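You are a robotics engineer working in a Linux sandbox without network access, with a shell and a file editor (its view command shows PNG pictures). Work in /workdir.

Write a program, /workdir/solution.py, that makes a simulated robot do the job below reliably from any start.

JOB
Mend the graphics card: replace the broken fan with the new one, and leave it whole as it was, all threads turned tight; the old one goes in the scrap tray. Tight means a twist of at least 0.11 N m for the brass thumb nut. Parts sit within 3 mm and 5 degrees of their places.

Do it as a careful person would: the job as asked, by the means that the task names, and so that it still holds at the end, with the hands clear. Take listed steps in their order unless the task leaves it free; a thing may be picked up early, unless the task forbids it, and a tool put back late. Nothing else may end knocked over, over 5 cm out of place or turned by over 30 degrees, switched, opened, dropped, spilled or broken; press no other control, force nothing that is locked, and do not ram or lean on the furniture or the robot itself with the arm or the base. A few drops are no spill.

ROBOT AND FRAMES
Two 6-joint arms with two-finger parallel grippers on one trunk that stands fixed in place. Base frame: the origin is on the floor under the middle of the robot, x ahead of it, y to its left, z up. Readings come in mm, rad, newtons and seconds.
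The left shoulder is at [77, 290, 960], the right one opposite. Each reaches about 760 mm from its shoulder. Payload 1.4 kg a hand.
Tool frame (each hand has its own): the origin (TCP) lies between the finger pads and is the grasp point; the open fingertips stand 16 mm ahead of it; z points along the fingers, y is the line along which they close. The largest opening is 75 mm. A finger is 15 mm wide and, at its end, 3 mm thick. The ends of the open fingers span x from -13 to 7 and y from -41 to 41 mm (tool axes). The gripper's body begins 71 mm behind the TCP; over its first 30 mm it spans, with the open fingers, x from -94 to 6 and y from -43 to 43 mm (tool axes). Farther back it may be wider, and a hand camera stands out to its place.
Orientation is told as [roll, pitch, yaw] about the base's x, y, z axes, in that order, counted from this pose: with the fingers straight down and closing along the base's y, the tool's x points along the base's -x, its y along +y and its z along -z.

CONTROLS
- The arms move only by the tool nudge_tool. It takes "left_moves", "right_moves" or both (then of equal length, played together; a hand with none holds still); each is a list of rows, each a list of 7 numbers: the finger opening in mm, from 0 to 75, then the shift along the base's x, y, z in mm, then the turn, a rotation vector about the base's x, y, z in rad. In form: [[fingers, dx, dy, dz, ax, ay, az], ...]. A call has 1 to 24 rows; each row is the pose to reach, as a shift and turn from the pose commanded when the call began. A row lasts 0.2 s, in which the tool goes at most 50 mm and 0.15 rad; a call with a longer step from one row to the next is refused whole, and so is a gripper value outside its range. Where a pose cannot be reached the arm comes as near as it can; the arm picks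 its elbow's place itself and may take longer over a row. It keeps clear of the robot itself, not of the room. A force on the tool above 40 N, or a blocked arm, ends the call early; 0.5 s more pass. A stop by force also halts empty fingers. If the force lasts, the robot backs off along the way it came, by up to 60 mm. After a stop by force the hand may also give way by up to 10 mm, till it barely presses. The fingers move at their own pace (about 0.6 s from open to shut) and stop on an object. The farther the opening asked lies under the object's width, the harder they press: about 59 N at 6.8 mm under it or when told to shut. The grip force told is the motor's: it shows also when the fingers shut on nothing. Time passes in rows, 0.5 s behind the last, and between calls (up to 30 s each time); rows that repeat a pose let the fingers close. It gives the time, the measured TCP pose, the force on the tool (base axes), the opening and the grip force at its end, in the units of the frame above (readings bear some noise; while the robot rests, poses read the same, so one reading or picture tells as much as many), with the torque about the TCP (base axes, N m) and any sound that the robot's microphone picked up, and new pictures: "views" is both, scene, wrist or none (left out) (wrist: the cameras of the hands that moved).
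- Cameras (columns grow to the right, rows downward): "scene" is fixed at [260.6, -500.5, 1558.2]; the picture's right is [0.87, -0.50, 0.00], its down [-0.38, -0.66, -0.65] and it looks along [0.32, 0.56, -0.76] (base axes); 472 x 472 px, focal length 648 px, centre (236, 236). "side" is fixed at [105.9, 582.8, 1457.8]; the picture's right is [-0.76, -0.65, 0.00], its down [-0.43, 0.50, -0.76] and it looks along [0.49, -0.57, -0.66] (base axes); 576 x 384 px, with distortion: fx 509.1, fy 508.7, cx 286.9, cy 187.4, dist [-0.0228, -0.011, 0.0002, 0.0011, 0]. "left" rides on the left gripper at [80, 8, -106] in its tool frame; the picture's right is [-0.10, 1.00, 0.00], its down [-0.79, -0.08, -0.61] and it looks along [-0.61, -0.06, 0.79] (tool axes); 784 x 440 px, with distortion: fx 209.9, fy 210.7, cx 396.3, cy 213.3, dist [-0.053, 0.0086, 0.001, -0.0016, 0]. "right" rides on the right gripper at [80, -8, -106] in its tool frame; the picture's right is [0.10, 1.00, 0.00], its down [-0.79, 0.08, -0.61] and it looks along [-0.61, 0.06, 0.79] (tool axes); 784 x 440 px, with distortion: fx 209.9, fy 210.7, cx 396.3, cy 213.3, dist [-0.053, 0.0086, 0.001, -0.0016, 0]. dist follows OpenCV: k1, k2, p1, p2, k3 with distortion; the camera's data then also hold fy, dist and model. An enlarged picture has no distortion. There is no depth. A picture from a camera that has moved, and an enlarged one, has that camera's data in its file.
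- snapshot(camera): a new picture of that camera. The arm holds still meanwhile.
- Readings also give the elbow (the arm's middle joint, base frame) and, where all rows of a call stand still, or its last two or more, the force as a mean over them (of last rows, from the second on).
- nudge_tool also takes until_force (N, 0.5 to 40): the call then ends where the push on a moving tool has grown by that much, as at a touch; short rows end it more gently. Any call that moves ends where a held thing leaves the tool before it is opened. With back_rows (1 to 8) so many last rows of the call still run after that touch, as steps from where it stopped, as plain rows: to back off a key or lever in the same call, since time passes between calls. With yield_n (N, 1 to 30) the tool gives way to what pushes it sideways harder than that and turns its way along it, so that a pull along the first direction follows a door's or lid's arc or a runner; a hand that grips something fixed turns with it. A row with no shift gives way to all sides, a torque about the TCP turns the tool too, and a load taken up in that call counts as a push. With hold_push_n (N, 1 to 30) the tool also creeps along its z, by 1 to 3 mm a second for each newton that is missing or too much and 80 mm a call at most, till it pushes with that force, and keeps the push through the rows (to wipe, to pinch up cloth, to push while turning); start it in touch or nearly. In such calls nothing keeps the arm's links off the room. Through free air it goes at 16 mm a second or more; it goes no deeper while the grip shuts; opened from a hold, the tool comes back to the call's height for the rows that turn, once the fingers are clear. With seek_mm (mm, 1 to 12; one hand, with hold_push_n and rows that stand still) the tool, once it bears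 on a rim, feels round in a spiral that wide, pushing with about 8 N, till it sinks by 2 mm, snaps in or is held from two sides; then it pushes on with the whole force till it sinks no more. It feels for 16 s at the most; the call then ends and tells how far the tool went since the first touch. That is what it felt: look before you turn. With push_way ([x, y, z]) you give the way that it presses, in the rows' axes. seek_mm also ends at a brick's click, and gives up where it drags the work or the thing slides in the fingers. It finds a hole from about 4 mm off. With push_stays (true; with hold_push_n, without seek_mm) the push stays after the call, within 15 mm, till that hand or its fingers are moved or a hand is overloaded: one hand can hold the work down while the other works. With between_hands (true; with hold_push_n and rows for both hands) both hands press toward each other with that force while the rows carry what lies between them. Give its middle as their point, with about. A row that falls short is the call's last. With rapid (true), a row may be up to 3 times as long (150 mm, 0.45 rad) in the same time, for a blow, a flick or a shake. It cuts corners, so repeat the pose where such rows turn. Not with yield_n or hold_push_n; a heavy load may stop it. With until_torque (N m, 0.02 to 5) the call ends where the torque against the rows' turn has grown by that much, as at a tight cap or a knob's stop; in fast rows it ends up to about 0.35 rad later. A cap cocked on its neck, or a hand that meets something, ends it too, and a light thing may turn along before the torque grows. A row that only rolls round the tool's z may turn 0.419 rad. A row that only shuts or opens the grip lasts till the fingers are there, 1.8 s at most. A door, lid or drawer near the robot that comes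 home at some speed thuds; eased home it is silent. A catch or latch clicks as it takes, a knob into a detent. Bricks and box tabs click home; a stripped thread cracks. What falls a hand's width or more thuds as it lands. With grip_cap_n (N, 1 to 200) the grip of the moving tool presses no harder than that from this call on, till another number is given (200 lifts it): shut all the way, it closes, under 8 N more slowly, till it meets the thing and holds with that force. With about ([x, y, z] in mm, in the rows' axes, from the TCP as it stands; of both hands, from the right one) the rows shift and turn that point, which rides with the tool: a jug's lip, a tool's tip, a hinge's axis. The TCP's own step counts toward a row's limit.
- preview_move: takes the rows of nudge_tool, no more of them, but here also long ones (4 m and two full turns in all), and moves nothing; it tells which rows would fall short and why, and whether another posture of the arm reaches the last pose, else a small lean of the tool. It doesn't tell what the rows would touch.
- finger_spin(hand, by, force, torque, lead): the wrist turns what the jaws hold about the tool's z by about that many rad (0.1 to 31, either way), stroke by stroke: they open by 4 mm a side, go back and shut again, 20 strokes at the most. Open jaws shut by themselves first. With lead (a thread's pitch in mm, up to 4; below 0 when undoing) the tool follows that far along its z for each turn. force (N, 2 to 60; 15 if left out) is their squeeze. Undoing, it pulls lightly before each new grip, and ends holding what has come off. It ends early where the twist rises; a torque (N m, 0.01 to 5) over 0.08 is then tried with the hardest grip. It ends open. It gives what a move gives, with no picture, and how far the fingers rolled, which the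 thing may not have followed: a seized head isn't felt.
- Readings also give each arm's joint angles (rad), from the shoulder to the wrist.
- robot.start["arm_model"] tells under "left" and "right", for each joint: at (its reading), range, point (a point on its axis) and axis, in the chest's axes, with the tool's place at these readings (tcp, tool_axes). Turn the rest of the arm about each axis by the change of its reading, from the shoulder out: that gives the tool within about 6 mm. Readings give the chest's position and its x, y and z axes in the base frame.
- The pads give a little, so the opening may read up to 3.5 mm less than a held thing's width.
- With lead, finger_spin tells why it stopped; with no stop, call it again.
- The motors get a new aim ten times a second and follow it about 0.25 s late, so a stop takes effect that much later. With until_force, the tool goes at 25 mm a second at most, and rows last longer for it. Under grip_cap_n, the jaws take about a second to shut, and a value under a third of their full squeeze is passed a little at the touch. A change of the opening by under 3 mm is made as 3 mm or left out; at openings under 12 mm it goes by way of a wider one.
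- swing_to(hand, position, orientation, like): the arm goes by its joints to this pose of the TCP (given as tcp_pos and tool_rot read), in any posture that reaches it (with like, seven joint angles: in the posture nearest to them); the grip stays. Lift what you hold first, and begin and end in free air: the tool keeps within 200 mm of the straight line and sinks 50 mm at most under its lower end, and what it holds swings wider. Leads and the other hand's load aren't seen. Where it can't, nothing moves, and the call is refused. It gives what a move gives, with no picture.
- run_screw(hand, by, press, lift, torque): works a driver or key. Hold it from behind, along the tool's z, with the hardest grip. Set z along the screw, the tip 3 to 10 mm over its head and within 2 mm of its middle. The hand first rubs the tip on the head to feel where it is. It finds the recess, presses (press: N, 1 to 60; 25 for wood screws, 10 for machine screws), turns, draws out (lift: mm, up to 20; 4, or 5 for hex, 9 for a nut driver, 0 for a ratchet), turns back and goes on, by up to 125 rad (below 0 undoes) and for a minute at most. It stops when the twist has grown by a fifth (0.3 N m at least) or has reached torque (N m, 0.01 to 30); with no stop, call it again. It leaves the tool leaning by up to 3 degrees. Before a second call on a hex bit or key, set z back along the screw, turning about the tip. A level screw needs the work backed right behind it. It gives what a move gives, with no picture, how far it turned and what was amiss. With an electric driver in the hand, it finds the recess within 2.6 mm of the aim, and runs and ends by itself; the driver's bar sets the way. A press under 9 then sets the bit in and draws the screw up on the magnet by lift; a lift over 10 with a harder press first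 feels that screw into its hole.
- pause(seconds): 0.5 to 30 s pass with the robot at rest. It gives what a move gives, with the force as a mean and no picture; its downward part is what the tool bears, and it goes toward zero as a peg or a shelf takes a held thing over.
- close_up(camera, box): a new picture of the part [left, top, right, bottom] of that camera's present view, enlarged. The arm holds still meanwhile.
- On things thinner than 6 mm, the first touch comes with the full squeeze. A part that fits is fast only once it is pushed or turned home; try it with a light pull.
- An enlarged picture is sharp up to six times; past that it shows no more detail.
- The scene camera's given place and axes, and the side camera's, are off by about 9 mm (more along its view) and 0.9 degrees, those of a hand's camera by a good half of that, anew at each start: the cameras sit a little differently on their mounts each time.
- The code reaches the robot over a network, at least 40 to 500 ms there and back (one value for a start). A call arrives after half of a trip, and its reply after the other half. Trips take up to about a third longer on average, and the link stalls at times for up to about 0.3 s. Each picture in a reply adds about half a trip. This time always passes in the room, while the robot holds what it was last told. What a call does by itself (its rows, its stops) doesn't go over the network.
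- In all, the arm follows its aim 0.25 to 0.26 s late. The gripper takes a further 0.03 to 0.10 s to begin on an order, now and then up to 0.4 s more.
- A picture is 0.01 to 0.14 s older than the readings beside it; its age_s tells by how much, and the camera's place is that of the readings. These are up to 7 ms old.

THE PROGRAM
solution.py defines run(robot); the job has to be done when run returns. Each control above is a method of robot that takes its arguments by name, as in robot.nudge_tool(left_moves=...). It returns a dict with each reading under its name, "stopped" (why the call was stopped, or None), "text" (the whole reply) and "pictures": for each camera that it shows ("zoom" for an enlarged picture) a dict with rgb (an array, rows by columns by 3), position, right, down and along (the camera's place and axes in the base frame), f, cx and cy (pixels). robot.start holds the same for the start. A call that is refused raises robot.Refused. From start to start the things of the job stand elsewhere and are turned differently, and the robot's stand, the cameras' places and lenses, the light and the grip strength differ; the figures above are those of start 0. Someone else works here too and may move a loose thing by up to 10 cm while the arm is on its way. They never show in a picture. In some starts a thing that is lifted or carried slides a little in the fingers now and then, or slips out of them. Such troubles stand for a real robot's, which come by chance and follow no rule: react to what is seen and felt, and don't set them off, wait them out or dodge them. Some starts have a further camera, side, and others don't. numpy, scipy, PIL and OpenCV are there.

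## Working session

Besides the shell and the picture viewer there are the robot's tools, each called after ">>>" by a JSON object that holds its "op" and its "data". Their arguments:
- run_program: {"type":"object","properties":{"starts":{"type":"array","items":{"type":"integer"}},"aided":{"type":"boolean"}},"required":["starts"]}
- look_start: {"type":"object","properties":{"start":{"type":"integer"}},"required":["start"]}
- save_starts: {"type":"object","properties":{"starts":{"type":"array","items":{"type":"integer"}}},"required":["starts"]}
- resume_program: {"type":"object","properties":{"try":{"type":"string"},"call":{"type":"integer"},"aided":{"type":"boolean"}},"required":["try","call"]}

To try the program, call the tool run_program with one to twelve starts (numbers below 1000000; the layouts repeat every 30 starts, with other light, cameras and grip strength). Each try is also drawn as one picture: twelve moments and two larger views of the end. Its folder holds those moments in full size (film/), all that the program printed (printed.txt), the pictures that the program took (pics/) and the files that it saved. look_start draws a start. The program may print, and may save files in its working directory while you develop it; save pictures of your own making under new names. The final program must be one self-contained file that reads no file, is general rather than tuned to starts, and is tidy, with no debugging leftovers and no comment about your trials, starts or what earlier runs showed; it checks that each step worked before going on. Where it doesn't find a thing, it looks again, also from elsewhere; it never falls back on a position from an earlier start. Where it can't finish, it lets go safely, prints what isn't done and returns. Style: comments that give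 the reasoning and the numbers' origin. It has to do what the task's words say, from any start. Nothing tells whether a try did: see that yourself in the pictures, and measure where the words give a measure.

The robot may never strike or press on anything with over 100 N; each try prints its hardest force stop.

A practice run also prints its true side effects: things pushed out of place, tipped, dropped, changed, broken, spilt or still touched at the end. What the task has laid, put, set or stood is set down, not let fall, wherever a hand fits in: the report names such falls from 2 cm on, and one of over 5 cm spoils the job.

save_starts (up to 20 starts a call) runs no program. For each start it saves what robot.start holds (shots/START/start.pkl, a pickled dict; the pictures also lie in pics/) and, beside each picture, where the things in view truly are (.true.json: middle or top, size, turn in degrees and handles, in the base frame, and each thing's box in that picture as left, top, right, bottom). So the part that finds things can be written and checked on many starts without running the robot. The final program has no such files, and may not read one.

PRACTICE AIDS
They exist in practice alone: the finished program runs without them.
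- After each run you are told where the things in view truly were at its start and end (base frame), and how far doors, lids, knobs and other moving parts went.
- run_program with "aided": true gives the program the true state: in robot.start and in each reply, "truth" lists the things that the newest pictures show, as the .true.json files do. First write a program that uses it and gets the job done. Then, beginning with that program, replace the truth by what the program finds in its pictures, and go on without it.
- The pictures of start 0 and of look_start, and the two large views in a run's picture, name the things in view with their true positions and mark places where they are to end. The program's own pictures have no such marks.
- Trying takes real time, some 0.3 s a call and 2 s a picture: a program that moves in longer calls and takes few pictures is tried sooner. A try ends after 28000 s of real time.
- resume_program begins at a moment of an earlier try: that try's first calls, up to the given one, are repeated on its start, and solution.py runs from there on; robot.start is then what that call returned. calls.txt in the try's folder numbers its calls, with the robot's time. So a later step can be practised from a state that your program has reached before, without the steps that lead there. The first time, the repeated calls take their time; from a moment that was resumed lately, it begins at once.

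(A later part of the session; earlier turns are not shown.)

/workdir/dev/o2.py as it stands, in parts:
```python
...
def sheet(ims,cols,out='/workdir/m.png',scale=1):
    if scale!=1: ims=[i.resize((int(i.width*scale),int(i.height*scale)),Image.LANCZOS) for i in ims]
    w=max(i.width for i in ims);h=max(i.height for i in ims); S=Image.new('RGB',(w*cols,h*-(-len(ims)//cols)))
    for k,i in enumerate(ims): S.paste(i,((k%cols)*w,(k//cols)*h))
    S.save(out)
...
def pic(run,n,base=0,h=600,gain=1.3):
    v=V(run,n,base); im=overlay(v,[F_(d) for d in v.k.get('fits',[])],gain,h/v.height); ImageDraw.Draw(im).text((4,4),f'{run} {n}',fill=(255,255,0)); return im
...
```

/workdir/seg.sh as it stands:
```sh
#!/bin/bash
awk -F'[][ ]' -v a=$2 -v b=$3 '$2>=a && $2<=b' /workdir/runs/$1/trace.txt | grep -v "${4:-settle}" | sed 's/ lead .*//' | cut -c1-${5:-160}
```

>>> {"op": "run_program", "data": {"starts": [120,121,122,123,124,125,126,127,128,129,130,131], "aided": true}}

```text
start 120: the program ran to its end; ended at 556 s after 274 calls; force stops 0; side effects: none; picture: runs/030_start120/film.png
truly, at the start (base frame, mm): graphics card middle [445.0, 84.0, 760.0], turned -44.0 degrees; blue fan middle [433.0, 99.0, 764.0], turned -44.0 degrees; new fan middle [358.0, -89.0, 745.0], turned -90.0 degrees; fan shroud middle [453.0, 80.0, 763.0], turned -44.0 degrees; brass thumb nut middle [405.0, 126.0, 780.0], turned -44.0 degrees; brass thumb nut middle [502.0, 33.0, 780.0], turned -44.0 degrees; broken fan middle [474.0, 60.0, 764.0], turned -44.0 degrees; scrap tray top [570.0, -150.0, 744.0], turned -90.0 degrees; scrap tray middle [570.0, -150.0, 753.0], turned -90.0 degrees
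truly, at the end (base frame, mm): graphics card middle [402.0, 89.0, 760.0], turned -87.0 degrees; blue fan middle [405.0, 108.0, 764.0], turned -87.0 degrees; new fan middle [358.0, -89.0, 745.0], turned -90.0 degrees; fan shroud middle [530.0, 227.0, 749.0], turned -58.0 degrees; brass thumb nut middle [411.0, 242.0, 748.0], turned -46.0 degrees; brass thumb nut middle [513.0, 77.0, 748.0], turned 40.0 degrees; broken fan middle [455.0, 24.0, 755.0], turned -88.0 degrees; scrap tray top [570.0, -150.0, 744.0], turned -90.0 degrees; scrap tray middle [570.0, -150.0, 753.0], turned -90.0 degrees
Trying to put the broken fan in the scrap tray: DROPPED broken fan.
Trying to put the broken fan in the scrap tray: the broken fan is not where it was.
Trying to put the broken fan in the scrap tray: the broken fan is not where it was.
Trying to put the broken fan in the scrap tray: the left arm cannot reach [502.  40. 842.].
Trying to put the broken fan in the scrap tray: the left arm cannot reach [502.  40. 842.].
Trying to put the broken fan in the scrap tray: the left arm cannot reach [502.  40. 842.].
Trying to put the broken fan in the scrap tray: the left arm cannot reach [502.  40. 842.].
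Trying to put the broken fan in the scrap tray: the left arm cannot reach [502.  40. 842.].
Not done: put the broken fan in the scrap tray; fit the new fan; fit the shroud; screw on the thumb nut at the card's end; screw on the thumb nut by the bracket; put the card back; take the hands clear
calls 274 sim 555.9 real 950

start 121: the program ran to its end; ended at 567 s after 311 calls; force stops 1, the hardest at 40 N; side effects: scrap tray was pushed out of place; picture: runs/030_start121/film.png
truly, at the start (base frame, mm): graphics card middle [318.0, 313.0, 760.0], turned -112.0 degrees; blue fan middle [327.0, 330.0, 764.0], turned -112.0 degrees; new fan middle [471.0, 153.0, 745.0], turned 18.0 degrees; fan shroud middle [317.0, 304.0, 763.0], turned -112.0 degrees; brass thumb nut middle [342.0, 366.0, 780.0], turned -112.0 degrees; brass thumb nut middle [292.0, 242.0, 780.0], turned -112.0 degrees; broken fan middle [307.0, 278.0, 764.0], turned -112.0 degrees; scrap tray top [278.0, 51.0, 744.0], turned 89.0 degrees; scrap tray middle [278.0, 51.0, 753.0], turned 89.0 degrees
truly, at the end (base frame, mm): graphics card middle [319.0, 313.0, 760.0], turned -108.0 degrees; blue fan middle [328.0, 330.0, 764.0], turned -108.0 degrees; new fan middle [471.0, 153.0, 745.0], turned 18.0 degrees; fan shroud middle [328.0, 64.0, 769.0], turned 162.0 degrees; brass thumb nut middle [361.0, 459.0, 748.0], turned -70.0 degrees; brass thumb nut middle [376.0, -7.0, 748.0], turned -37.0 degrees; broken fan middle [306.0, 84.0, 750.0], turned 131.0 degrees; scrap tray top [258.0, -20.0, 744.0], turned 74.0 degrees; scrap tray middle [258.0, -20.0, 753.0], turned 74.0 degrees; leaflet middle [706.0, 304.0, 873.0], turned -84.0 degrees
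Trying to take off the shroud: DROPPED shroud.
Trying to put the broken fan in the scrap tray: the left hand bears on something.
Trying to put the broken fan in the scrap tray: the left hand bears on something.
Trying to put the broken fan in the scrap tray: the left arm stopped: stopped in row 4 (left hand): the force on the tool passed its limit at 40 N (the readings are from after the stop); the commanded pose is now the measured one.
Trying to put the broken fan in the scrap tray: the fingers shut to 42.2 mm, which is not the broken fan.
Trying to put the broken fan in the scrap tray: the scrap tray is not where it was.
Trying to put the broken fan in the scrap tray: DROPPED broken fan.
Trying to put the broken fan in the scrap tray: DROPPED broken fan.
Trying to put the broken fan in the scrap tray: the broken fan is not where it was.
Not done: put the broken fan in the scrap tray; fit the new fan; fit the shroud; screw on the thumb nut at the card's end; screw on the thumb nut by the bracket; put the card back; take the hands clear
calls 311 sim 567.4 real 1010

start 122: the program ran to its end; ended at 795 s after 380 calls; force stops 0; side effects: none; picture: runs/030_start122/film.png
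truly, at the start (base frame, mm): graphics card middle [467.0, 124.0, 760.0], turned -96.0 degrees; blue fan middle [472.0, 143.0, 764.0], turned -96.0 degrees; new fan middle [621.0, -97.0, 745.0], turned 156.0 degrees; fan shroud middle [469.0, 115.0, 763.0], turned -96.0 degrees; brass thumb nut middle [476.0, 182.0, 780.0], turned -96.0 degrees; brass thumb nut middle [462.0, 49.0, 780.0], turned -96.0 degrees; broken fan middle [467.0, 87.0, 764.0], turned -96.0 degrees; scrap tray top [440.0, -205.0, 744.0], turned -64.0 degrees; scrap tray middle [440.0, -205.0, 753.0], turned -64.0 degrees; leaflet middle [747.0, 213.0, 873.0], turned -82.0 degrees
truly, at the end (base frame, mm): graphics card middle [449.0, 128.0, 760.0], turned -96.0 degrees; blue fan middle [454.0, 147.0, 764.0], turned -96.0 degrees; new fan middle [621.0, -97.0, 745.0], turned 156.0 degrees; fan shroud middle [485.0, 374.0, 749.0], turned -6.0 degrees; brass thumb nut middle [454.0, 284.0, 748.0], turned -51.0 degrees; brass thumb nut middle [435.0, -30.0, 748.0], turned 4.0 degrees; broken fan middle [447.0, -171.0, 749.0], turned -149.0 degrees; scrap tray top [444.0, -205.0, 744.0], turned -65.0 degrees; scrap tray middle [444.0, -205.0, 753.0], turned -65.0 degrees
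Trying to put the broken fan in the scrap tray: DROPPED broken fan.
Trying to put the broken fan in the scrap tray: the broken fan is not where it was.
Trying to put the broken fan in the scrap tray: the broken fan is not where it was.
Trying to put the broken fan in the scrap tray: the right hand bears on something.
Trying to put the broken fan in the scrap tray: the broken fan is not where it was.
Trying to put the broken fan in the scrap tray: the broken fan is not where it was.
Trying to put the broken fan in the scrap tray: the broken fan is not where it was.
Trying to put the broken fan in the scrap tray: the broken fan is not where it was.
Not done: put the broken fan in the scrap tray; fit the new fan; fit the shroud; screw on the thumb nut at the card's end; screw on the thumb nut by the bracket; put the card back; take the hands clear
calls 380 sim 795.0 real 1298

start 123: the program ran to its end; ended at 702 s after 302 calls; force stops 0; side effects: gpu fan b is still touched; picture: runs/030_start123/film.png
truly, at the start (base frame, mm): graphics card middle [415.0, 101.0, 760.0], turned -112.0 degrees; blue fan middle [425.0, 117.0, 764.0], turned -112.0 degrees; new fan middle [490.0, -119.0, 745.0], turned -160.0 degrees; fan shroud middle [415.0, 91.0, 763.0], turned -112.0 degrees; brass thumb nut middle [440.0, 154.0, 780.0], turned -112.0 degrees; brass thumb nut middle [390.0, 29.0, 780.0], turned -112.0 degrees; broken fan middle [405.0, 65.0, 764.0], turned -112.0 degrees; scrap tray top [630.0, -22.0, 744.0], turned -41.0 degrees; leaflet middle [620.0, 385.0, 873.0], turned -60.0 degrees; scrap tray middle [630.0, -22.0, 753.0], turned -41.0 degrees
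truly, at the end (base frame, mm): graphics card middle [414.0, 98.0, 760.0], turned -112.0 degrees; blue fan middle [424.0, 114.0, 764.0], turned -112.0 degrees; new fan middle [241.0, 130.0, 813.0], turned 46.0 degrees; fan shroud middle [288.0, 253.0, 749.0], turned -23.0 degrees; brass thumb nut middle [472.0, 236.0, 748.0], turned -72.0 degrees; brass thumb nut middle [306.0, 104.0, 748.0], turned -71.0 degrees; broken fan middle [631.0, -20.0, 749.0], turned -150.0 degrees; scrap tray top [630.0, -22.0, 744.0], turned -41.0 degrees; leaflet middle [620.0, 385.0, 873.0], turned -60.0 degrees; scrap tray middle [630.0, -22.0, 753.0], turned -41.0 degrees
Trying to put the broken fan in the scrap tray: DROPPED broken fan.
Trying to put the broken fan in the scrap tray: the broken fan is not where it was.
Trying to fit the new fan: the right arm stopped: right hand out of reach, approached as far as the arm can.
Trying to fit the new fan: the right arm stopped: right hand out of reach, approached as far as the arm can.
Trying to fit the new fan: the right arm stopped: right hand out of reach, approached as far as the arm can.
Trying to fit the new fan: the right arm stopped: right hand out of reach, approached as far as the arm can.
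Trying to fit the new fan: the right arm stopped: right hand out of reach, approached as far as the arm can.
Trying to fit the new fan: the right arm stopped: right hand out of reach, approached as far as the arm can.
Trying to fit the new fan: the right arm stopped: right hand out of reach, approached as far as the arm can.
Trying to fit the new fan: the right arm stopped: right hand out of reach, approached as far as the arm can.
Not done: fit the new fan; fit the shroud; screw on the thumb nut at the card's end; screw on the thumb nut by the bracket; put the card back; take the hands clear
calls 302 sim 701.5 real 1166

start 124: the program ran to its end; ended at 1376 s after 623 calls; force stops 0; side effects: none; picture: runs/030_start124/film.png
truly, at the start (base frame, mm): graphics card middle [466.0, 129.0, 760.0], turned -45.0 degrees; blue fan middle [454.0, 144.0, 764.0], turned -45.0 degrees; new fan middle [634.0, 106.0, 745.0], turned 177.0 degrees; fan shroud middle [474.0, 125.0, 763.0], turned -45.0 degrees; brass thumb nut middle [426.0, 172.0, 780.0], turned -45.0 degrees; brass thumb nut middle [522.0, 78.0, 780.0], turned -45.0 degrees; broken fan middle [494.0, 105.0, 764.0], turned -45.0 degrees; scrap tray top [438.0, -153.0, 744.0], turned 23.0 degrees; scrap tray middle [438.0, -153.0, 753.0], turned 23.0 degrees
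truly, at the end (base frame, mm): graphics card middle [478.0, 127.0, 760.0], turned -44.0 degrees; blue fan middle [467.0, 142.0, 764.0], turned -44.0 degrees; new fan middle [507.0, 104.0, 764.0], turned 136.0 degrees; fan shroud middle [487.0, 123.0, 763.0], turned -44.0 degrees; brass thumb nut middle [439.0, 169.0, 780.0], turned 23.0 degrees; brass thumb nut middle [535.0, 76.0, 780.0], turned 113.0 degrees; broken fan middle [439.0, -154.0, 749.0], turned -149.0 degrees; scrap tray top [438.0, -153.0, 744.0], turned 23.0 degrees; scrap tray middle [438.0, -153.0, 753.0], turned 23.0 degrees
Trying to put the broken fan in the scrap tray: the card has moved.
Trying to put the broken fan in the scrap tray: DROPPED broken fan.
Trying to put the broken fan in the scrap tray: DROPPED broken fan.
Trying to fit the new fan: the new fan is not where it was.
Trying to fit the new fan: DROPPED new fan.
The fan is replaced, both nuts are tight, and the broken fan is in the scrap tray.
calls 623 sim 1375.6 real 2068

start 125: the program ran to its end; ended at 1331 s after 697 calls; force stops 0; side effects: none; picture: runs/030_start125/film.png
truly, at the start (base frame, mm): graphics card middle [555.0, 151.0, 760.0], turned -131.0 degrees; blue fan middle [570.0, 163.0, 764.0], turned -131.0 degrees; new fan middle [525.0, -223.0, 745.0], turned 167.0 degrees; fan shroud middle [552.0, 142.0, 763.0], turned -131.0 degrees; brass thumb nut middle [595.0, 193.0, 780.0], turned -131.0 degrees; brass thumb nut middle [508.0, 91.0, 780.0], turned -131.0 degrees; broken fan middle [534.0, 121.0, 764.0], turned -131.0 degrees; scrap tray top [670.0, -150.0, 744.0], turned -90.0 degrees; scrap tray middle [670.0, -150.0, 753.0], turned -90.0 degrees
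truly, at the end (base frame, mm): graphics card middle [488.0, 315.0, 760.0], turned -100.0 degrees; blue fan middle [494.0, 333.0, 764.0], turned -100.0 degrees; new fan middle [484.0, 278.0, 764.0], turned -10.0 degrees; fan shroud middle [490.0, 306.0, 763.0], turned -100.0 degrees; brass thumb nut middle [485.0, 418.0, 748.0], turned -55.0 degrees; brass thumb nut middle [477.0, 240.0, 780.0], turned -132.0 degrees; broken fan middle [671.0, -149.0, 749.0], turned -91.0 degrees; scrap tray top [670.0, -150.0, 744.0], turned -90.0 degrees
Trying to put the broken fan in the scrap tray: DROPPED broken fan.
Trying to fit the new fan: DROPPED new fan.
Trying to fit the new fan: DROPPED new fan.
Trying to screw on the thumb nut by the bracket: the thumb nut by the bracket is not where it was.
Trying to screw on the thumb nut by the bracket: the left hand bears on something.
Trying to screw on the thumb nut by the bracket: the thumb nut by the bracket is not where it was.
Trying to screw on the thumb nut by the bracket: the card is not where it was.
Trying to screw on the thumb nut by the bracket: the card is not where it was.
Trying to screw on the thumb nut by the bracket: the thumb nut by the bracket is not where it was.
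Trying to screw on the thumb nut by the bracket: the card is not where it was.
Trying to screw on the thumb nut by the bracket: the card is not where it was.
Not done: screw on the thumb nut by the bracket; put the card back; take the hands clear
calls 697 sim 1330.7 real 2134

start 126: the program ran to its end; ended at 1232 s after 586 calls; force stops 0; side effects: none; picture: runs/030_start126/film.png
truly, at the start (base frame, mm): graphics card middle [447.0, 171.0, 760.0], turned -130.0 degrees; blue fan middle [462.0, 183.0, 764.0], turned -130.0 degrees; new fan middle [596.0, 174.0, 745.0], turned -16.0 degrees; fan shroud middle [444.0, 162.0, 763.0], turned -130.0 degrees; brass thumb nut middle [487.0, 213.0, 780.0], turned -130.0 degrees; brass thumb nut middle [401.0, 111.0, 780.0], turned -130.0 degrees; broken fan middle [426.0, 141.0, 764.0], turned -130.0 degrees; scrap tray top [558.0, -62.0, 744.0], turned -63.0 degrees; scrap tray middle [558.0, -62.0, 753.0], turned -63.0 degrees
truly, at the end (base frame, mm): graphics card middle [453.0, 175.0, 760.0], turned -132.0 degrees; blue fan middle [468.0, 187.0, 764.0], turned -132.0 degrees; new fan middle [431.0, 146.0, 764.0], turned 48.0 degrees; fan shroud middle [449.0, 166.0, 763.0], turned -132.0 degrees; brass thumb nut middle [494.0, 216.0, 780.0], turned -115.0 degrees; brass thumb nut middle [405.0, 117.0, 780.0], turned -159.0 degrees; broken fan middle [565.0, -57.0, 749.0], turned -150.0 degrees; scrap tray top [557.0, -60.0, 744.0], turned -63.0 degrees
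Trying to put the broken fan in the scrap tray: DROPPED broken fan.
Trying to fit the shroud: DROPPED shroud.
Trying to screw on the thumb nut at the card's end: the thumb nut at the card's end is not where it was.
The fan is replaced, both nuts are tight, and the broken fan is in the scrap tray.
calls 586 sim 1231.4 real 1918

start 127: the program ran to its end; ended at 482 s after 213 calls; force stops 0; side effects: none; picture: runs/030_start127/film.png
truly, at the start (base frame, mm): graphics card middle [496.0, 115.0, 760.0], turned -70.0 degrees; blue fan middle [492.0, 135.0, 764.0], turned -70.0 degrees; new fan middle [327.0, 146.0, 745.0], turned 122.0 degrees; fan shroud middle [502.0, 108.0, 763.0], turned -70.0 degrees; brass thumb nut middle [478.0, 171.0, 780.0], turned -70.0 degrees; brass thumb nut middle [525.0, 45.0, 780.0], turned -70.0 degrees; broken fan middle [511.0, 82.0, 764.0], turned -70.0 degrees; scrap tray top [374.0, -131.0, 744.0], turned 13.0 degrees; scrap tray middle [374.0, -131.0, 753.0], turned 13.0 degrees; leaflet middle [731.0, 197.0, 873.0], turned -84.0 degrees
truly, at the end (base frame, mm): graphics card middle [452.0, 109.0, 760.0], turned -114.0 degrees; blue fan middle [462.0, 124.0, 764.0], turned -114.0 degrees; new fan middle [327.0, 146.0, 745.0], turned 122.0 degrees; fan shroud middle [427.0, 130.0, 763.0], turned -111.0 degrees; brass thumb nut middle [488.0, 258.0, 748.0], turned -69.0 degrees; brass thumb nut middle [336.0, -9.0, 748.0], turned -75.0 degrees; broken fan middle [440.0, 74.0, 764.0], turned -114.0 degrees; scrap tray top [374.0, -131.0, 744.0], turned 13.0 degrees; scrap tray middle [374.0, -131.0, 753.0], turned 13.0 degrees
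Trying to take off the shroud: DROPPED shroud.
Trying to take off the shroud: the shroud is out of reach.
Trying to take off the shroud: the shroud is out of reach.
Trying to take off the shroud: the shroud is out of reach.
Trying to take off the shroud: the shroud is out of reach.
Trying to take off the shroud: the shroud is out of reach.
Trying to take off the shroud: the shroud is out of reach.
Trying to take off the shroud: the shroud is out of reach.
Not done: take off the shroud; put the broken fan in the scrap tray; fit the new fan; fit the shroud; screw on the thumb nut at the card's end; screw on the thumb nut by the bracket; put the card back; take the hands clear
calls 213 sim 481.8 real 820

start 128: the program ran to its end; ended at 1140 s after 561 calls; force stops 0; side effects: none; picture: runs/030_start128/film.png
truly, at the start (base frame, mm): graphics card middle [437.0, 266.0, 760.0], turned -148.0 degrees; blue fan middle [455.0, 274.0, 764.0], turned -148.0 degrees; new fan middle [385.0, 103.0, 745.0], turned 176.0 degrees; fan shroud middle [431.0, 259.0, 763.0], turned -148.0 degrees; brass thumb nut middle [488.0, 294.0, 780.0], turned -148.0 degrees; brass thumb nut middle [374.0, 223.0, 780.0], turned -148.0 degrees; broken fan middle [407.0, 244.0, 764.0], turned -148.0 degrees; scrap tray top [564.0, 50.0, 744.0], turned 168.0 degrees; scrap tray middle [564.0, 50.0, 753.0], turned 168.0 degrees
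truly, at the end (base frame, mm): graphics card middle [434.0, 267.0, 760.0], turned -154.0 degrees; blue fan middle [453.0, 273.0, 764.0], turned -154.0 degrees; new fan middle [402.0, 248.0, 764.0], turned -154.0 degrees; fan shroud middle [428.0, 260.0, 763.0], turned -154.0 degrees; brass thumb nut middle [488.0, 290.0, 780.0], turned 173.0 degrees; brass thumb nut middle [367.0, 231.0, 780.0], turned 141.0 degrees; broken fan middle [562.0, 51.0, 749.0], turned -119.0 degrees; scrap tray top [564.0, 50.0, 744.0], turned 168.0 degrees
Trying to put the broken fan in the scrap tray: DROPPED broken fan.
Trying to put the broken fan in the scrap tray: something is in the way of the broken fan.
Trying to put the broken fan in the scrap tray: DROPPED broken fan.
Trying to put the broken fan in the scrap tray: DROPPED broken fan.
Trying to screw on the thumb nut by the bracket: the thumb nut by the bracket is not where it was.
The fan is replaced, both nuts are tight, and the broken fan is in the scrap tray.
calls 561 sim 1139.5 real 1767

start 129: the program ran to its end; ended at 1100 s after 556 calls; force stops 0; side effects: none; picture: runs/030_start129/film.png
truly, at the start (base frame, mm): graphics card middle [461.0, 43.0, 760.0], turned -105.0 degrees; blue fan middle [469.0, 61.0, 764.0], turned -105.0 degrees; new fan middle [300.0, 151.0, 745.0], turned -157.0 degrees; fan shroud middle [462.0, 34.0, 763.0], turned -105.0 degrees; brass thumb nut middle [480.0, 98.0, 780.0], turned -105.0 degrees; brass thumb nut middle [444.0, -31.0, 780.0], turned -105.0 degrees; broken fan middle [455.0, 7.0, 764.0], turned -105.0 degrees; scrap tray top [651.0, -56.0, 744.0], turned -45.0 degrees; leaflet middle [600.0, 364.0, 873.0], turned -38.0 degrees
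truly, at the end (base frame, mm): graphics card middle [442.0, 44.0, 760.0], turned -106.0 degrees; blue fan middle [451.0, 62.0, 764.0], turned -106.0 degrees; new fan middle [435.0, 8.0, 764.0], turned 164.0 degrees; fan shroud middle [443.0, 35.0, 763.0], turned -106.0 degrees; brass thumb nut middle [461.0, 100.0, 780.0], turned -32.0 degrees; brass thumb nut middle [424.0, -29.0, 780.0], turned -92.0 degrees; broken fan middle [651.0, -54.0, 749.0], turned -153.0 degrees; scrap tray top [651.0, -56.0, 744.0], turned -45.0 degrees; leaflet middle [600.0, 364.0, 873.0], turned -38.0 degrees
Trying to take off the shroud: DROPPED shroud.
The fan is replaced, both nuts are tight, and the broken fan is in the scrap tray.
calls 556 sim 1099.5 real 1781

start 130: the program ran to its end; ended at 1435 s after 665 calls; force stops 0; side effects: none; picture: runs/030_start130/film.png
truly, at the start (base frame, mm): graphics card middle [544.0, 103.0, 760.0], turned -67.0 degrees; blue fan middle [539.0, 122.0, 764.0], turned -67.0 degrees; new fan middle [365.0, -101.0, 745.0], turned 7.0 degrees; fan shroud middle [550.0, 96.0, 763.0], turned -67.0 degrees; brass thumb nut middle [523.0, 157.0, 780.0], turned -67.0 degrees; brass thumb nut middle [577.0, 34.0, 780.0], turned -67.0 degrees; broken fan middle [561.0, 70.0, 764.0], turned -67.0 degrees; scrap tray top [570.0, -150.0, 744.0], turned -90.0 degrees; scrap tray middle [570.0, -150.0, 753.0], turned -90.0 degrees
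truly, at the end (base frame, mm): graphics card middle [532.0, 109.0, 760.0], turned -66.0 degrees; blue fan middle [528.0, 127.0, 764.0], turned -66.0 degrees; new fan middle [550.0, 76.0, 764.0], turned 24.0 degrees; fan shroud middle [539.0, 102.0, 763.0], turned -67.0 degrees; brass thumb nut middle [512.0, 163.0, 780.0], turned -50.0 degrees; brass thumb nut middle [566.0, 41.0, 780.0], turned -89.0 degrees; broken fan middle [577.0, -150.0, 749.0], turned -147.0 degrees; scrap tray top [570.0, -150.0, 744.0], turned -90.0 degrees; scrap tray middle [570.0, -150.0, 753.0], turned -90.0 degrees
Trying to take off the shroud: the left arm stopped: stopped in row 15 (left hand): the held thing left the tool; the commanded pose is now the measured one.
Trying to put the broken fan in the scrap tray: DROPPED broken fan.
Trying to put the broken fan in the scrap tray: DROPPED broken fan.
Trying to put the broken fan in the scrap tray: DROPPED broken fan.
The fan is replaced, both nuts are tight, and the broken fan is in the scrap tray.
calls 665 sim 1434.7 real 2090

start 131: the program ran to its end; ended at 1277 s after 642 calls; force stops 0; side effects: none; picture: runs/030_start131/film.png
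truly, at the start (base frame, mm): graphics card middle [534.0, 263.0, 760.0], turned -155.0 degrees; blue fan middle [552.0, 268.0, 764.0], turned -155.0 degrees; new fan middle [543.0, 55.0, 745.0], turned 121.0 degrees; fan shroud middle [527.0, 257.0, 763.0], turned -155.0 degrees; brass thumb nut middle [588.0, 285.0, 780.0], turned -155.0 degrees; brass thumb nut middle [466.0, 229.0, 780.0], turned -155.0 degrees; broken fan middle [502.0, 245.0, 764.0], turned -155.0 degrees; scrap tray top [423.0, -82.0, 744.0], turned -67.0 degrees; scrap tray middle [423.0, -82.0, 753.0], turned -67.0 degrees
truly, at the end (base frame, mm): graphics card middle [530.0, 263.0, 760.0], turned -155.0 degrees; blue fan middle [549.0, 268.0, 764.0], turned -155.0 degrees; new fan middle [498.0, 244.0, 764.0], turned -155.0 degrees; fan shroud middle [523.0, 256.0, 763.0], turned -155.0 degrees; brass thumb nut middle [584.0, 285.0, 780.0], turned -130.0 degrees; brass thumb nut middle [463.0, 228.0, 780.0], turned -174.0 degrees; broken fan middle [421.0, -82.0, 749.0], turned 120.0 degrees; scrap tray top [423.0, -82.0, 744.0], turned -67.0 degrees; scrap tray middle [423.0, -82.0, 753.0], turned -67.0 degrees
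Trying to bring the card within reach: DROPPED card.
Trying to take off the shroud: DROPPED shroud.
Trying to take off the shroud: DROPPED shroud.
The fan is replaced, both nuts are tight, and the broken fan is in the scrap tray.
calls 642 sim 1277.2 real 1952
```

```bash
cd /workdir; for r in 120 122 127; do echo == $r; n=$(grep -m1 "DROP " runs/030_start$r/trace.txt | sed 's/^\[\([0-9]*\).*/\1/'); ./seg.sh 030_start$r $n $((n+42)) "settle\|travelled" 150 | head -44; done
```

```text
== 120
[221 458.2] DROP broken fan 5 16 [424.5  44.8 810.8 -94.    0.1]
[222 459.5] TROUBLE DROPPED broken fan
[222 459.5]   let_go [424.2  44.  809.9 -94.2   0.1] F [-1.5, -1.4, -0.7] T [-0.01, -0.04, 0.06] gap 61.7
[226 464.4]      fit broken fan span 20.0 n 43/142 0.30 FAIL [-30.3 -32.3 -28.1   1.2  -0.6 -11.5] 0.2s
[226 464.4]      fit broken fan span 20.0 n 36/137 0.26 FAIL [-21.5   2.6   1.1 -39.    8.  -44.1] 0.8s
[227 464.4]      fit broken fan span 20.0 n 51/141 0.36 FAIL [-18.9 -12.3   3.9  -0.2  -1.4  -9.4] 0.3s
[227 464.4]      fit broken fan span 20.0 n 42/140 0.30 FAIL [-20.6  -2.1   4.  -29.1   1.4 -12.5] 0.9s
[228 464.4]      fit broken fan span 20.0 n 46/141 0.33 FAIL [-17.1 -15.5 -17.2  -0.7   1.5  -0.3] 0.3s
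[228 464.4]      fit broken fan span 20.0 n 49/142 0.35 FAIL [-50.8 -45.9  -5.4 -27.3  -0.3 -10.8] 0.8s
[229 464.4]      fit broken fan span 20.0 n 46/142 0.32 FAIL [-23.5 -52.  -27.1   1.5  -1.  -20.4] 0.3s
[229 464.4]      fit broken fan span 20.0 n 44/139 0.32 FAIL [-18.5   4.4   2.2 -45.4  -0.8  -9.8] 0.9s
[230 464.4]      fit broken fan span 20.0 n 49/142 0.35 FAIL [17.5 -0.3  1.  -1.8 -1.  11.6] 0.2s
[230 464.4]      fit broken fan span 20.0 n 49/140 0.35 FAIL [-27.5 -38.2  -6.6 -45.1  -3.4  20.9] 0.8s
[230 464.4]   scan right broken fan False  truth@230 [455, 24, 755, -88, 25]
[235 479.8]      fit broken fan span 20.0 n 19/111 0.17 FAIL [-22.8   0.4   5.6   0.6   0.1   1.3] 0.4s
[235 479.8]      fit broken fan span 20.0 n 27/140 0.19 FAIL [ 40.3 -25.2 -21.1 -17.7  46.9  20.6] 0.9s
[236 479.8]      fit broken fan span 20.0 n 24/140 0.17 FAIL [-15.4 -15.9   2.1  -3.6  -0.5   5.2] 0.2s
[236 479.8]      fit broken fan span 20.0 n 24/124 0.19 FAIL [ -0.1 -14.1 -11.3 -23.6 -50.7   1.7] 0.7s
[237 479.8]      fit broken fan span 20.0 n 32/141 0.23 FAIL [ 56.5  30.3 -44.   -2.4  -0.2 -41.7] 0.2s
[237 479.8]      fit broken fan span 20.0 n 71/87 0.82  [ 16.2  15.4 -21.2 -39.4  -0.6   7.5] 0.5s
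[237 479.8]   scan left broken fan True [457.6  30.  757.3 -86.8  24.4] truth@237 [455, 24, 755, -88, 25]
[237 479.8]   pick left broken fan lean 32 roll 0.67 stretch 0.897 strain 159
[240 495.9]      fit broken fan span 7.5 n 83/140 0.59  [ 1.5 -5.5 -0.2 -0.2 -0.2 -0.5] 0.1s
[241 495.9]      fit broken fan span 33 n 40/131 0.31 FAIL [  7.5  19.1 -52.1   1.9  -1.9   7.6] 0.5s
[241 495.9]      fit broken fan span 33 n 91/144 0.63  [ -1.8  38.3 -84.2 -70.9   0.8   5.8] 1.7s
[241 495.9]    saw broken fan [452.6  28.2 759.4 -87.2  24.6]  truth@241 [455, 24, 755, -88, 25]
[243 499.8]      fit broken fan span 7.5 n 49/85 0.58  [ 0.7  0.1  0.   0.2 -0.  -0.3] 0.1s
[244 499.8]      fit broken fan span 33 n 29/82 0.35 FAIL [  1.3   3.7 -17.   -4.5  -2.4  -8.7] 0.2s
[244 499.8]      fit broken fan span 33 n 28/82 0.34 FAIL [ -2.8   7.8 -29.1 -19.3 -12.8  -9.5] 1.0s
[244 499.8]    saw broken fan [452.7  27.5 759.3 -87.4  24.4]  truth@244 [455, 24, 755, -88, 25]
[246 503.2]      fit broken fan span 7.5 n 28/86 0.33 FAIL [-0.7  0.1 -0.1  0.6 -0.7 -1. ] 0.1s
[247 503.2]      fit broken fan span 33 n 26/83 0.31 FAIL [ -1.1  13.9 -25.8  -5.4  -3.1  -1.9] 0.3s
[247 503.2]      fit broken fan span 33 n 27/86 0.31 FAIL [  0.   18.6 -26.5 -47.2  -0.9  -0.8] 1.2s
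[249 503.2]      fit broken fan span 20.0 n 32/138 0.23 FAIL [ -2.2  12.8 -21.8  -0.7  -0.9   0.3] 0.4s
[249 503.2]      fit broken fan span 20.0 n 23/87 0.26 FAIL [  1.1  20.2 -25.6 -43.7  -0.8   0.8] 0.5s
[250 503.2]      fit broken fan span 20.0 n 28/142 0.20 FAIL [-11.2  10.9   5.6   0.3  -1.5   8.3] 0.4s
[250 503.2]      fit broken fan span 20.0 n 29/143 0.20 FAIL [-62.1  34.1 -39.6 -30.2   1.   31.8] 1.2s
[251 503.2]      fit broken fan span 20.0 n 37/144 0.26 FAIL [ 78.9  78.4 -50.3  -9.4   2.1   1. ] 0.2s
[251 503.2]      fit broken fan span 20.0 n 41/144 0.28 FAIL [ 39.5  37.1 -48.  -52.6   1.3   0.5] 0.9s
[252 503.2]      fit broken fan span 20.0 n 17/82 0.21 FAIL [-15.6  21.6 -17.9   4.2  -3.1 -12.6] 0.4s
[252 503.2]      fit broken fan span 20.0 n 18/77 0.23 FAIL [  5.6  18.2 -21.4 -20.9  41.6  20.9] 0.9s
[253 503.2]      fit broken fan span 20.0 n 33/142 0.23 FAIL [ 76.4  76.3 -52.2  -6.9  -0.6  -2. ] 0.2s
[253 503.2]      fit broken fan span 20.0 n 35/142 0.25 FAIL [ 33.7  33.5 -35.2 -48.2  -9.1  33.6] 0.9s
[253 503.2]   scan left broken fan False  truth@253 [455, 24, 755, -88, 25]
== 122
[229 529.9] DROP broken fan 15 17 [ 442.1 -168.6  793.4 -146.     0.3]
[230 531.5] TROUBLE DROPPED broken fan
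[230 531.5]   let_go [ 441.3 -167.3  793.2 -145.9    0.3] F [-0.3, -1.3, -1.3] T [0.01, -0.06, 0.0] gap 61.9
[234 536.3]      fit broken fan span 20.0 n 100/138 0.72  [-24.5  -1.7 -27.6   0.5  -0.6   0. ] 0.3s
[234 536.3]   scan right broken fan True [ 445.1 -164.9  750.  -146.     0. ] truth@234 [444, -172, 749, -146, 0]
[234 536.3]   pick right broken fan lean 0 roll 0.26 stretch 0.837 strain 0
[236 541.7]      fit broken fan span 7.5 n 81/126 0.64  [ 4.9 -0.7  1.   0.6 -0.7  0.1] 0.2s
[237 541.7]      fit broken fan span 33 n 36/126 0.29 FAIL [-2.7 -4.1 -6.6 -2.6 -0.6  0.8] 0.3s
[237 541.7]      fit broken fan span 33 n 47/138 0.34 FAIL [  6.9  -1.6   7.2  -8.2 -19.3   1.6] 1.7s
[237 541.7]    saw broken fan [ 440.7 -167.   751.  -145.9    0.9] learnt truth@237 [444, -172, 749, -146, 0]
[239 546.9]      fit broken fan span 7.5 n 69/132 0.52  [-1.9 -1.  -0.7 -0.4  0.5  0.3] 0.1s
[240 546.9]      fit broken fan span 33 n 32/132 0.24 FAIL [-6.4 -0.3  5.6  0.7  1.6 -0.4] 0.4s
[240 546.9]      fit broken fan span 33 n 32/136 0.24 FAIL [-20.5  -4.6  -1.6  -7.8  -4.8  -6.5] 2.6s
[240 546.9]    saw broken fan [ 441.7 -165.1  750.2 -145.6    0.3] learnt truth@240 [444, -172, 749, -146, 0]
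[248 558.4]      fit broken fan span 7.5 n 60/136 0.44 FAIL [ 0.4  0.4  0.5  0.2 -0.  -0.3] 0.1s
[249 558.4]      fit broken fan span 33 n 26/134 0.19 FAIL [-34.3  -4.4 -25.1  -0.4   8.3   0.4] 0.5s
[249 558.4]      fit broken fan span 33 n 31/123 0.25 FAIL [-51.9 -25.3 -27.7  -1.5  -4.6 -21.3] 1.5s
[251 558.4]      fit broken fan span 20.0 n 46/131 0.35 FAIL [ -7.9 -93.4 -45.2   0.9   0.4   8.9] 0.2s
[251 558.4]      fit broken fan span 20.0 n 64/144 0.44 FAIL [ -2.6 -59.  -13.4  16.7   2.8  40.8] 0.8s
[252 558.4]      fit broken fan span 20.0 n 29/110 0.26 FAIL [-10.8   4.7   3.4  -3.4   1.7   0.9] 0.2s
[252 558.4]      fit broken fan span 20.0 n 28/131 0.21 FAIL [-21.3   3.8  -4.5 -27.9   0.4   2.6] 0.8s
[253 558.4]      fit broken fan span 20.0 n 23/108 0.21 FAIL [-3.3 -1.5  1.8 -0.8 -0.3 -8.8] 0.2s
[253 558.4]      fit broken fan span 20.0 n 30/140 0.21 FAIL [-21.1  33.6 -38.9 -48.9  24.2  14.8] 0.8s
[253 558.4]   scan right broken fan False  truth@253 [444, -173, 749, -146, 0]
[253 558.4] TROUBLE the broken fan is not where it was
[256 569.3]      fit broken fan span 20.0 n 29/133 0.22 FAIL [-27.2  -1.7 -15.7  -4.4   1.8  -7.9] 0.2s
[256 569.3]      fit broken fan span 20.0 n 31/133 0.23 FAIL [-26.4  -4.5  -8.8  -8.6   5.4  -0.9] 0.6s
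[256 569.3]   scan right broken fan False  truth@256 [444, -173, 749, -146, 0]
[261 581.1]      fit broken fan span 20.0 n 23/142 0.16 FAIL [ -6.1 -25.2   2.1  -2.8  -1.9 -33. ] 0.2s
[261 581.1]      fit broken fan span 20.0 n 27/140 0.19 FAIL [ 15.8   9.3  -0.2   0.9  -6.9 -36.4] 0.8s
[262 581.1]      fit broken fan span 20.0 n 27/141 0.19 FAIL [ 19.8  40.6 -17.3   2.   -0.3 -34.1] 0.2s
[262 581.1]      fit broken fan span 20.0 n 33/143 0.23 FAIL [  3.5  10.9  -2.2 -30.4  -2.8 -29.1] 0.7s
[263 581.1]      fit broken fan span 20.0 n 68/141 0.48 FAIL [  9.   50.5 -28.5   0.4   0.4   0.2] 0.2s
[263 581.1]      fit broken fan span 20.0 n 37/144 0.26 FAIL [ 16.3 102.4 -91.3 -44.1  -8.9  -9. ] 0.7s
[264 581.1]      fit broken fan span 20.0 n 8/141 0.06 FAIL [ 30.2 105.2 -60.7   0.9  -2.1  -4.2] 0.2s
[264 581.1]      fit broken fan span 20.0 n 26/144 0.18 FAIL [ 25.   14.4 -21.1 -47.2   8.9 -10.1] 0.6s
[265 581.1]      fit broken fan span 20.0 n 27/143 0.19 FAIL [ 18.2 105.5 -44.2 -17.3   6.4  27.1] 0.2s
[265 581.1]      fit broken fan span 20.0 n 94/144 0.65  [ -0.8  32.9 -24.  -36.7   6.4   8.5] 0.6s
[265 581.1]   scan left broken fan True [ 467.4 -269.   759.1 -137.6   22.3] truth@265 [444, -173, 749, -146, 0]
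[265 581.1]   pick right broken fan lean 0 roll 0.72 stretch 0.894 strain 55
[268 597.2]      fit broken fan span 7.5 n 9/126 0.07 FAIL [ 7.8  3.   0.2 -0.6 -1.   2.5] 0.1s
[269 597.2]      fit broken fan span 33 n 31/139 0.22 FAIL [-28.  -27.8  -2.    3.    2.1 -18.5] 0.6s
[269 597.2]      fit broken fan span 33 n 36/144 0.25 FAIL [-20.2 -12.5  -5.1  25.1  -6.1 -19. ] 1.8s
[271 597.2]      fit broken fan span 20.0 n 87/117 0.74  [-32.5 -32.6 -30.7   0.3  -0.8  -8.3] 0.2s
== 127
[198 419.8] DROP shroud 6 19 [ 422.7  134.8  819.7 -100.3    0.9]
[199 421.1] TROUBLE DROPPED shroud
[199 421.1]   let_go [ 422.7  134.7  819.1 -100.1    0.9] F [3.7, -1.5, -0.2] T [0.01, 0.03, -0.04] gap 71.5
[203 425.3]      fit shroud span 37.5 n 54/226 0.24 FAIL [23.3 -0.1 -0.1  1.4  2.8 19.4] 0.7s
[203 425.3]      fit shroud span 37.5 n 87/226 0.38 FAIL [ 25.  -28.5  30.   40.    9.4   9. ] 2.1s
[204 425.3]      fit shroud span 37.5 n 191/324 0.59  [ 36.9 -24.3  -1.    0.1   0.3 -10.6] 0.6s
[204 425.3]      fit shroud span 37.5 n 241/250 0.96  [ 36.2 -21.7  20.1  16.4  -4.2  -9.8] 2.5s
[204 425.3]   scan left shroud True [ 410.4  136.9  772.5 -110.8   31.5] truth@204 [427, 130, 763, -111, 31]
[204 425.3] TROUBLE the shroud is out of reach
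[205 437.8] TROUBLE the shroud is out of reach
[206 444.1] TROUBLE the shroud is out of reach
[207 450.2] TROUBLE the shroud is out of reach
[208 456.4] TROUBLE the shroud is out of reach
[209 462.7] TROUBLE the shroud is out of reach
[210 469.2] TROUBLE the shroud is out of reach
```

```bash
cd /workdir; sed -n '/^def rundir/,/^def ck/p;/^def V(/,/^def /p;/^def pic(/,/^def /p' dev/o2.py | head -40; cat > /tmp/c.py <<'P'
exec(open('dev/o2.py').read())
ims=[pic('030_start120',n,h=300) for n in (226,240,243,246)]+[pic('030_start122',n,h=300) for n in (236,239,248)]+[pic('030_start127',204,h=300)]
sheet(ims,4)
P
python3 /tmp/c.py
```

```text
def rundir(run): return glob.glob(f'/workdir/runs/{run}*')[0]
_L={}
def V(run,n,base=0,hide=True):
def V(run,n,base=0,hide=True):
    """view of call n (as numbered in trace.txt)"""
    """view of call n (as numbered in trace.txt)"""
    L=_L.setdefault(run,None) or load(run); _L[run]=L
    L=_L.setdefault(run,None) or load(run); _L[run]=L
    name,k,o=L[n-1-base]; key,p=next(iter(o['pictures'].items()))
    name,k,o=L[n-1-base]; key,p=next(iter(o['pictures'].items()))
    idx=sum(1 for l in L[:n-base] if l[2].get('pictures'))
    idx=sum(1 for l in L[:n-base] if l[2].get('pictures'))
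    f=[sorted((x for x in glob.glob(f'{rundir(run)}/pics/*.png') if not x.split('/')[-1].startswith('000')),key=lambda x:int(x.split('/')[-1].split('_')[0]))[idx-1-sum(1 for l in L if l[2].get('pictures'))]]
    f=[sorted((x for x in glob.glob(f'{rundir(run)}/pics/*.png') if not x.split('/')[-1].startswith('000')),key=lambda x:int(x.split('/')[-1].split('_')[0]))[idx-1-sum(1 for l in L if l[2].get('pictures'))]]
    p=dict(p,rgb=np.array(Image.open(f[0]).convert('RGB'))); v=View(p)
    p=dict(p,rgb=np.array(Image.open(f[0]).convert('RGB'))); v=View(p)
    if 'pose' in k:
    if 'pose' in k:
        v.pose=k['pose']
        v.pose=k['pose']
        if hide: v=v.without(np.max([v.area(apply(inv(k['X']),o)) for o in finger_outlines(k['gap'])],0))
        if hide: v=v.without(np.max([v.area(apply(inv(k['X']),o)) for o in finger_outlines(k['gap'])],0))
    v.k=k; v.truth=o.get('truth'); return v
    v.k=k; v.truth=o.get('truth'); return v
class F_:
class F_:
    def __init__(s,d): s.pose=d['pose']; s.edges=Edges(d['edges'],0,0,0); s.agreed=d['agreed']; s.shown=d['shown']
    def __init__(s,d): s.pose=d['pose']; s.edges=Edges(d['edges'],0,0,0); s.agreed=d['agreed']; s.shown=d['shown']
def pic(run,n,base=0,h=600,gain=1.3):
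def pic(run,n,base=0,h=600,gain=1.3):
def pic(run,n,base=0,h=600,gain=1.3):
    v=V(run,n,base); im=overlay(v,[F_(d) for d in v.k.get('fits',[])],gain,h/v.height); ImageDraw.Draw(im).text((4,4),f'{run} {n}',fill=(255,255,0)); return im
    v=V(run,n,base); im=overlay(v,[F_(d) for d in v.k.get('fits',[])],gain,h/v.height); ImageDraw.Draw(im).text((4,4),f'{run} {n}',fill=(255,255,0)); return im
def moves(run,side='left'):
def moves(run,side='left'):
    L=load(run); n=int(run.split('start')[1]); st=pickle.load(open(f"/workdir/shots/{n%30}/start.pkl",'rb'))
    ch=Chain(st['arm_model'][side],st['chest position']); out=[]
    rq=lambda o:ch.inverse(rp(o,side),np.array(o[side+'_joint angles'])[Chain.JOINTS])[0]
    o0=st if n<30 else None
    first=True
```

View /workdir/m.png

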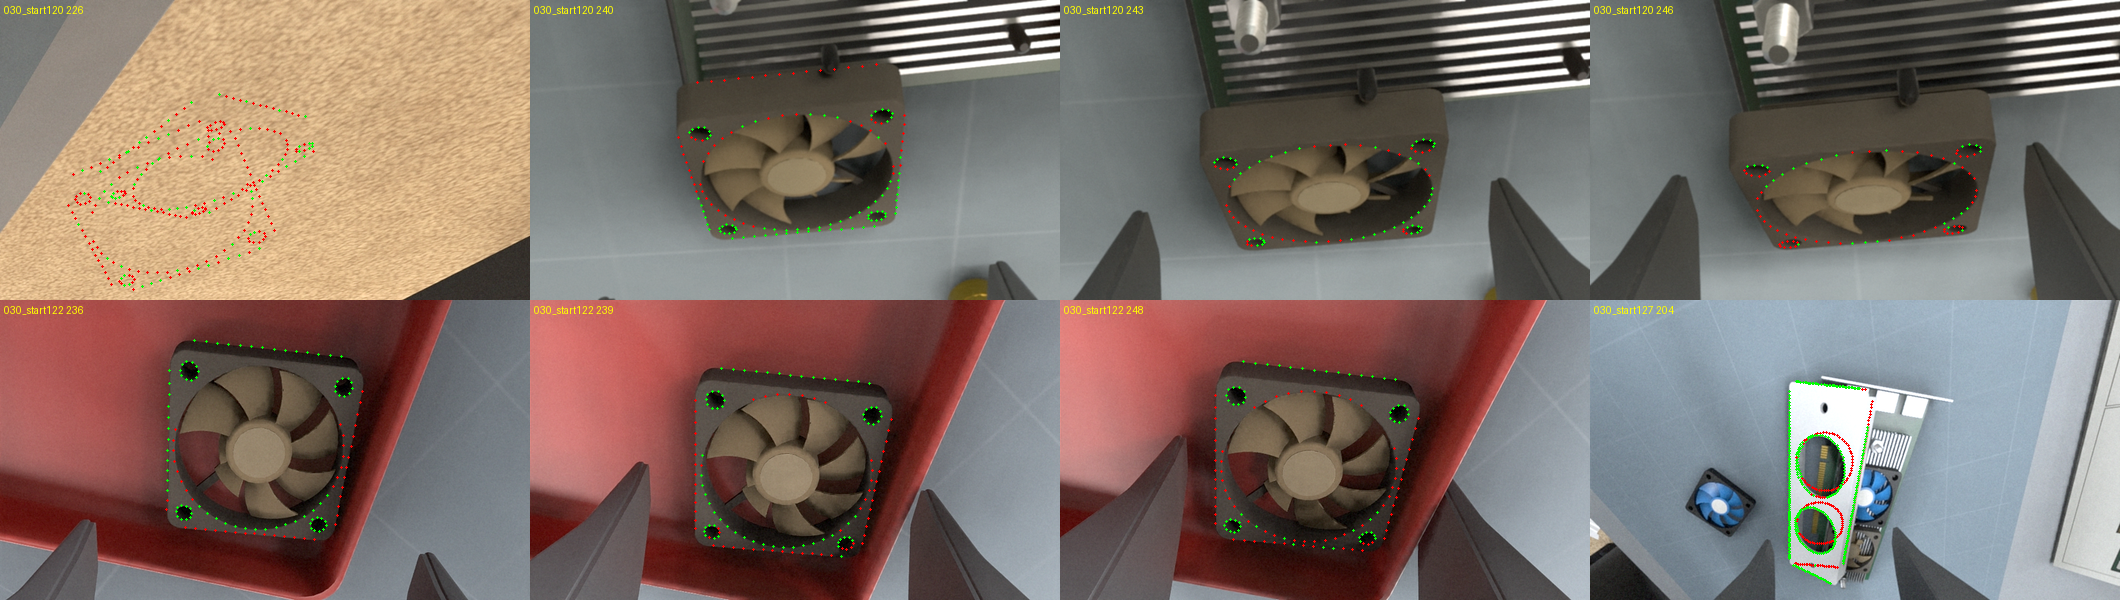

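```bash
cd /workdir; n=$(grep -m1 "CHECKPOINT screw on the thumb nut by" runs/030_start125/trace.txt | sed 's/^\[\([0-9]*\).*/\1/'); ./seg.sh 030_start125 $n $((n+50)) "settle\|xx" 170 | head -64
```

```text
[540 1062.3] CHECKPOINT screw on the thumb nut by the bracket
[540 1062.3]   pick left thumb nut by the bracket lean 0 roll 1.2 stretch 0.874 strain 189
[541 1072.1]    travelled left [476. 475. 822.] miss [ 1.  -4.2 -2.1 -0.5  0.2 -0.4]
[542 1072.1]      fit  the bracket span 7.5 n 22/74 0.30 FAIL [ 1.   0.5 -1.  -0.   0.  -3.3] 0.1s
[543 1072.1]      fit  the bracket span 33 n 30/74 0.41 FAIL [  1.  -22.9 -49.1  -0.    0.    0.1] 0.1s
[545 1072.1]      fit  the bracket span 14.0 n 29/74 0.39 FAIL [-0.3 -0.6 -2.5 -0.  -0.1 -0. ] 0.1s
[546 1072.1]      fit  the bracket span 14.0 n 20/74 0.27 FAIL [ 10.1   6.  -25.5  -0.1  -0.1   0.2] 0.1s
[546 1072.1]   scan left thumb nut by the bracket False  truth@546 [472, 471, 748, -49, 0] [455, 288, 780, -134, 0]
[546 1072.1] TROUBLE the thumb nut by the bracket is not where it was
[549 1076.6]      fit  the bracket span 14.0 n 22/74 0.30 FAIL [ -1.4 -15.7 -35.8  -0.   -0.   -0. ] 0.1s
[550 1076.6]      fit  the bracket span 14.0 n 18/74 0.24 FAIL [  1.6 -10.3 -15.5  -0.   -0.   -0.3] 0.1s
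[550 1076.6]   scan left thumb nut by the bracket False  truth@550 [472, 471, 748, -49, 0] [455, 288, 780, -134, 0]
[552 1083.9]    travelled left [ 350.  300. 1000.] miss [-0.7 -0.1 -2.5 -0.1  0.8 -0. ]
[553 1083.9]   scan left thumb nut by the bracket False  truth@553 [472, 471, 748, -49, 0] [455, 288, 780, -134, 0]
[554 1087.4]    travelled left [270. 360. 950.] miss [ 1.6 -0.5  1.6 -0.2 -0.5 -0.2]
[556 1087.4]      fit  the bracket span 14.0 n 49/74 0.66  [-1.4  1.9  2.9 -0.  -0.   0.1] 0.1s
[556 1087.4]   scan left thumb nut by the bracket True [ 474.1  474.   756.  -178.2    0. ] truth@556 [472, 471, 748, -49, 0] [455, 288, 780, -134, 0]
[556 1087.4]   pick left thumb nut by the bracket lean 0 roll 0.42 stretch 0.914 strain 192
[557 1098.6]    travelled left [474. 474. 822.] miss [-1.4  0.2 -1.9  0.1  0.4 -0.2]
[558 1098.6]      fit  the bracket span 7.5 n 41/74 0.55  [-0.3 -1.7  1.3  0.  -0.   0. ] 0.1s
[558 1098.6]    saw thumb nut by the bracket [ 474.8  476.1  756.  -178.2    0. ]  truth@558 [472, 471, 748, -49, 0] [455, 288, 780, -134, 0]
[560 1100.8]      fit  the bracket span 7.5 n 35/74 0.47  [ 0.6  0.5  1.2  0.   0.  -3.4] 0.1s
[560 1100.8]    saw thumb nut by the bracket [474.7 476.1 756.  178.3   0.1]  truth@560 [472, 471, 748, -49, 0] [455, 288, 780, -134, 0]
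[572 1111.9]      fit  the bracket span 7.5 n 35/74 0.47  [-0.4  1.9  0.4 -0.  -0.1 -3.4] 0.0s
[572 1111.9]    saw thumb nut by the bracket [475.2 474.3 756.  174.9   0.1]  truth@572 [472, 471, 748, -49, 0] [455, 288, 780, -135, 0]
[574 1113.9] TROUBLE the left hand bears on something
[575 1117.5]   pick left thumb nut by the bracket lean 0 roll 1.08 stretch 0.881 strain 178
[576 1127.6]    travelled left [475. 474. 822.] miss [ 1.7 -0.7 -0.6 -0.4  0.1 -0.1]
[577 1127.6]      fit  the bracket span 7.5 n 26/74 0.35 FAIL [ 0.8 -1.5 -0.8  0.   0.  -3.2] 0.0s
[578 1127.6]      fit  the bracket span 33 n 27/74 0.36 FAIL [ -0.  -19.5 -35.3   0.    0.    0.1] 0.1s
[580 1127.6]      fit  the bracket span 14.0 n 35/74 0.47 FAIL [ 0.5 -1.  -0.9 -0.  -0.   0. ] 0.1s
[581 1127.6]      fit  the bracket span 14.0 n 28/74 0.38 FAIL [  3.2  -9.5 -41.    0.1  -0.   -1. ] 0.1s
[581 1127.6]   scan left thumb nut by the bracket False  truth@581 [472, 471, 748, -49, 0] [455, 288, 780, -135, 0]
[581 1127.6] TROUBLE the thumb nut by the bracket is not where it was
[584 1132.2]      fit  the bracket span 14.0 n 36/74 0.49 FAIL [ 0.3 -1.1  0.6 -0.  -0.   0.1] 0.1s
[585 1132.2]      fit  the bracket span 14.0 n 23/74 0.31 FAIL [  0.6 -10.2 -13.1  -0.   -0.   -0.5] 0.1s
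[585 1132.2]   scan left thumb nut by the bracket False  truth@585 [472, 471, 748, -49, 0] [455, 288, 780, -135, 0]
[587 1139.3]    travelled left [ 350.  300. 1000.] miss [ 0.1 -0.  -0.8 -0.1  0.2  0. ]
[588 1139.3]   scan left thumb nut by the bracket False  truth@588 [472, 471, 748, -49, 0] [455, 288, 780, -135, 0]
[589 1142.8]    travelled left [270. 360. 950.] miss [ 1.9 -0.2  3.  -0.  -0.9  0. ]
```

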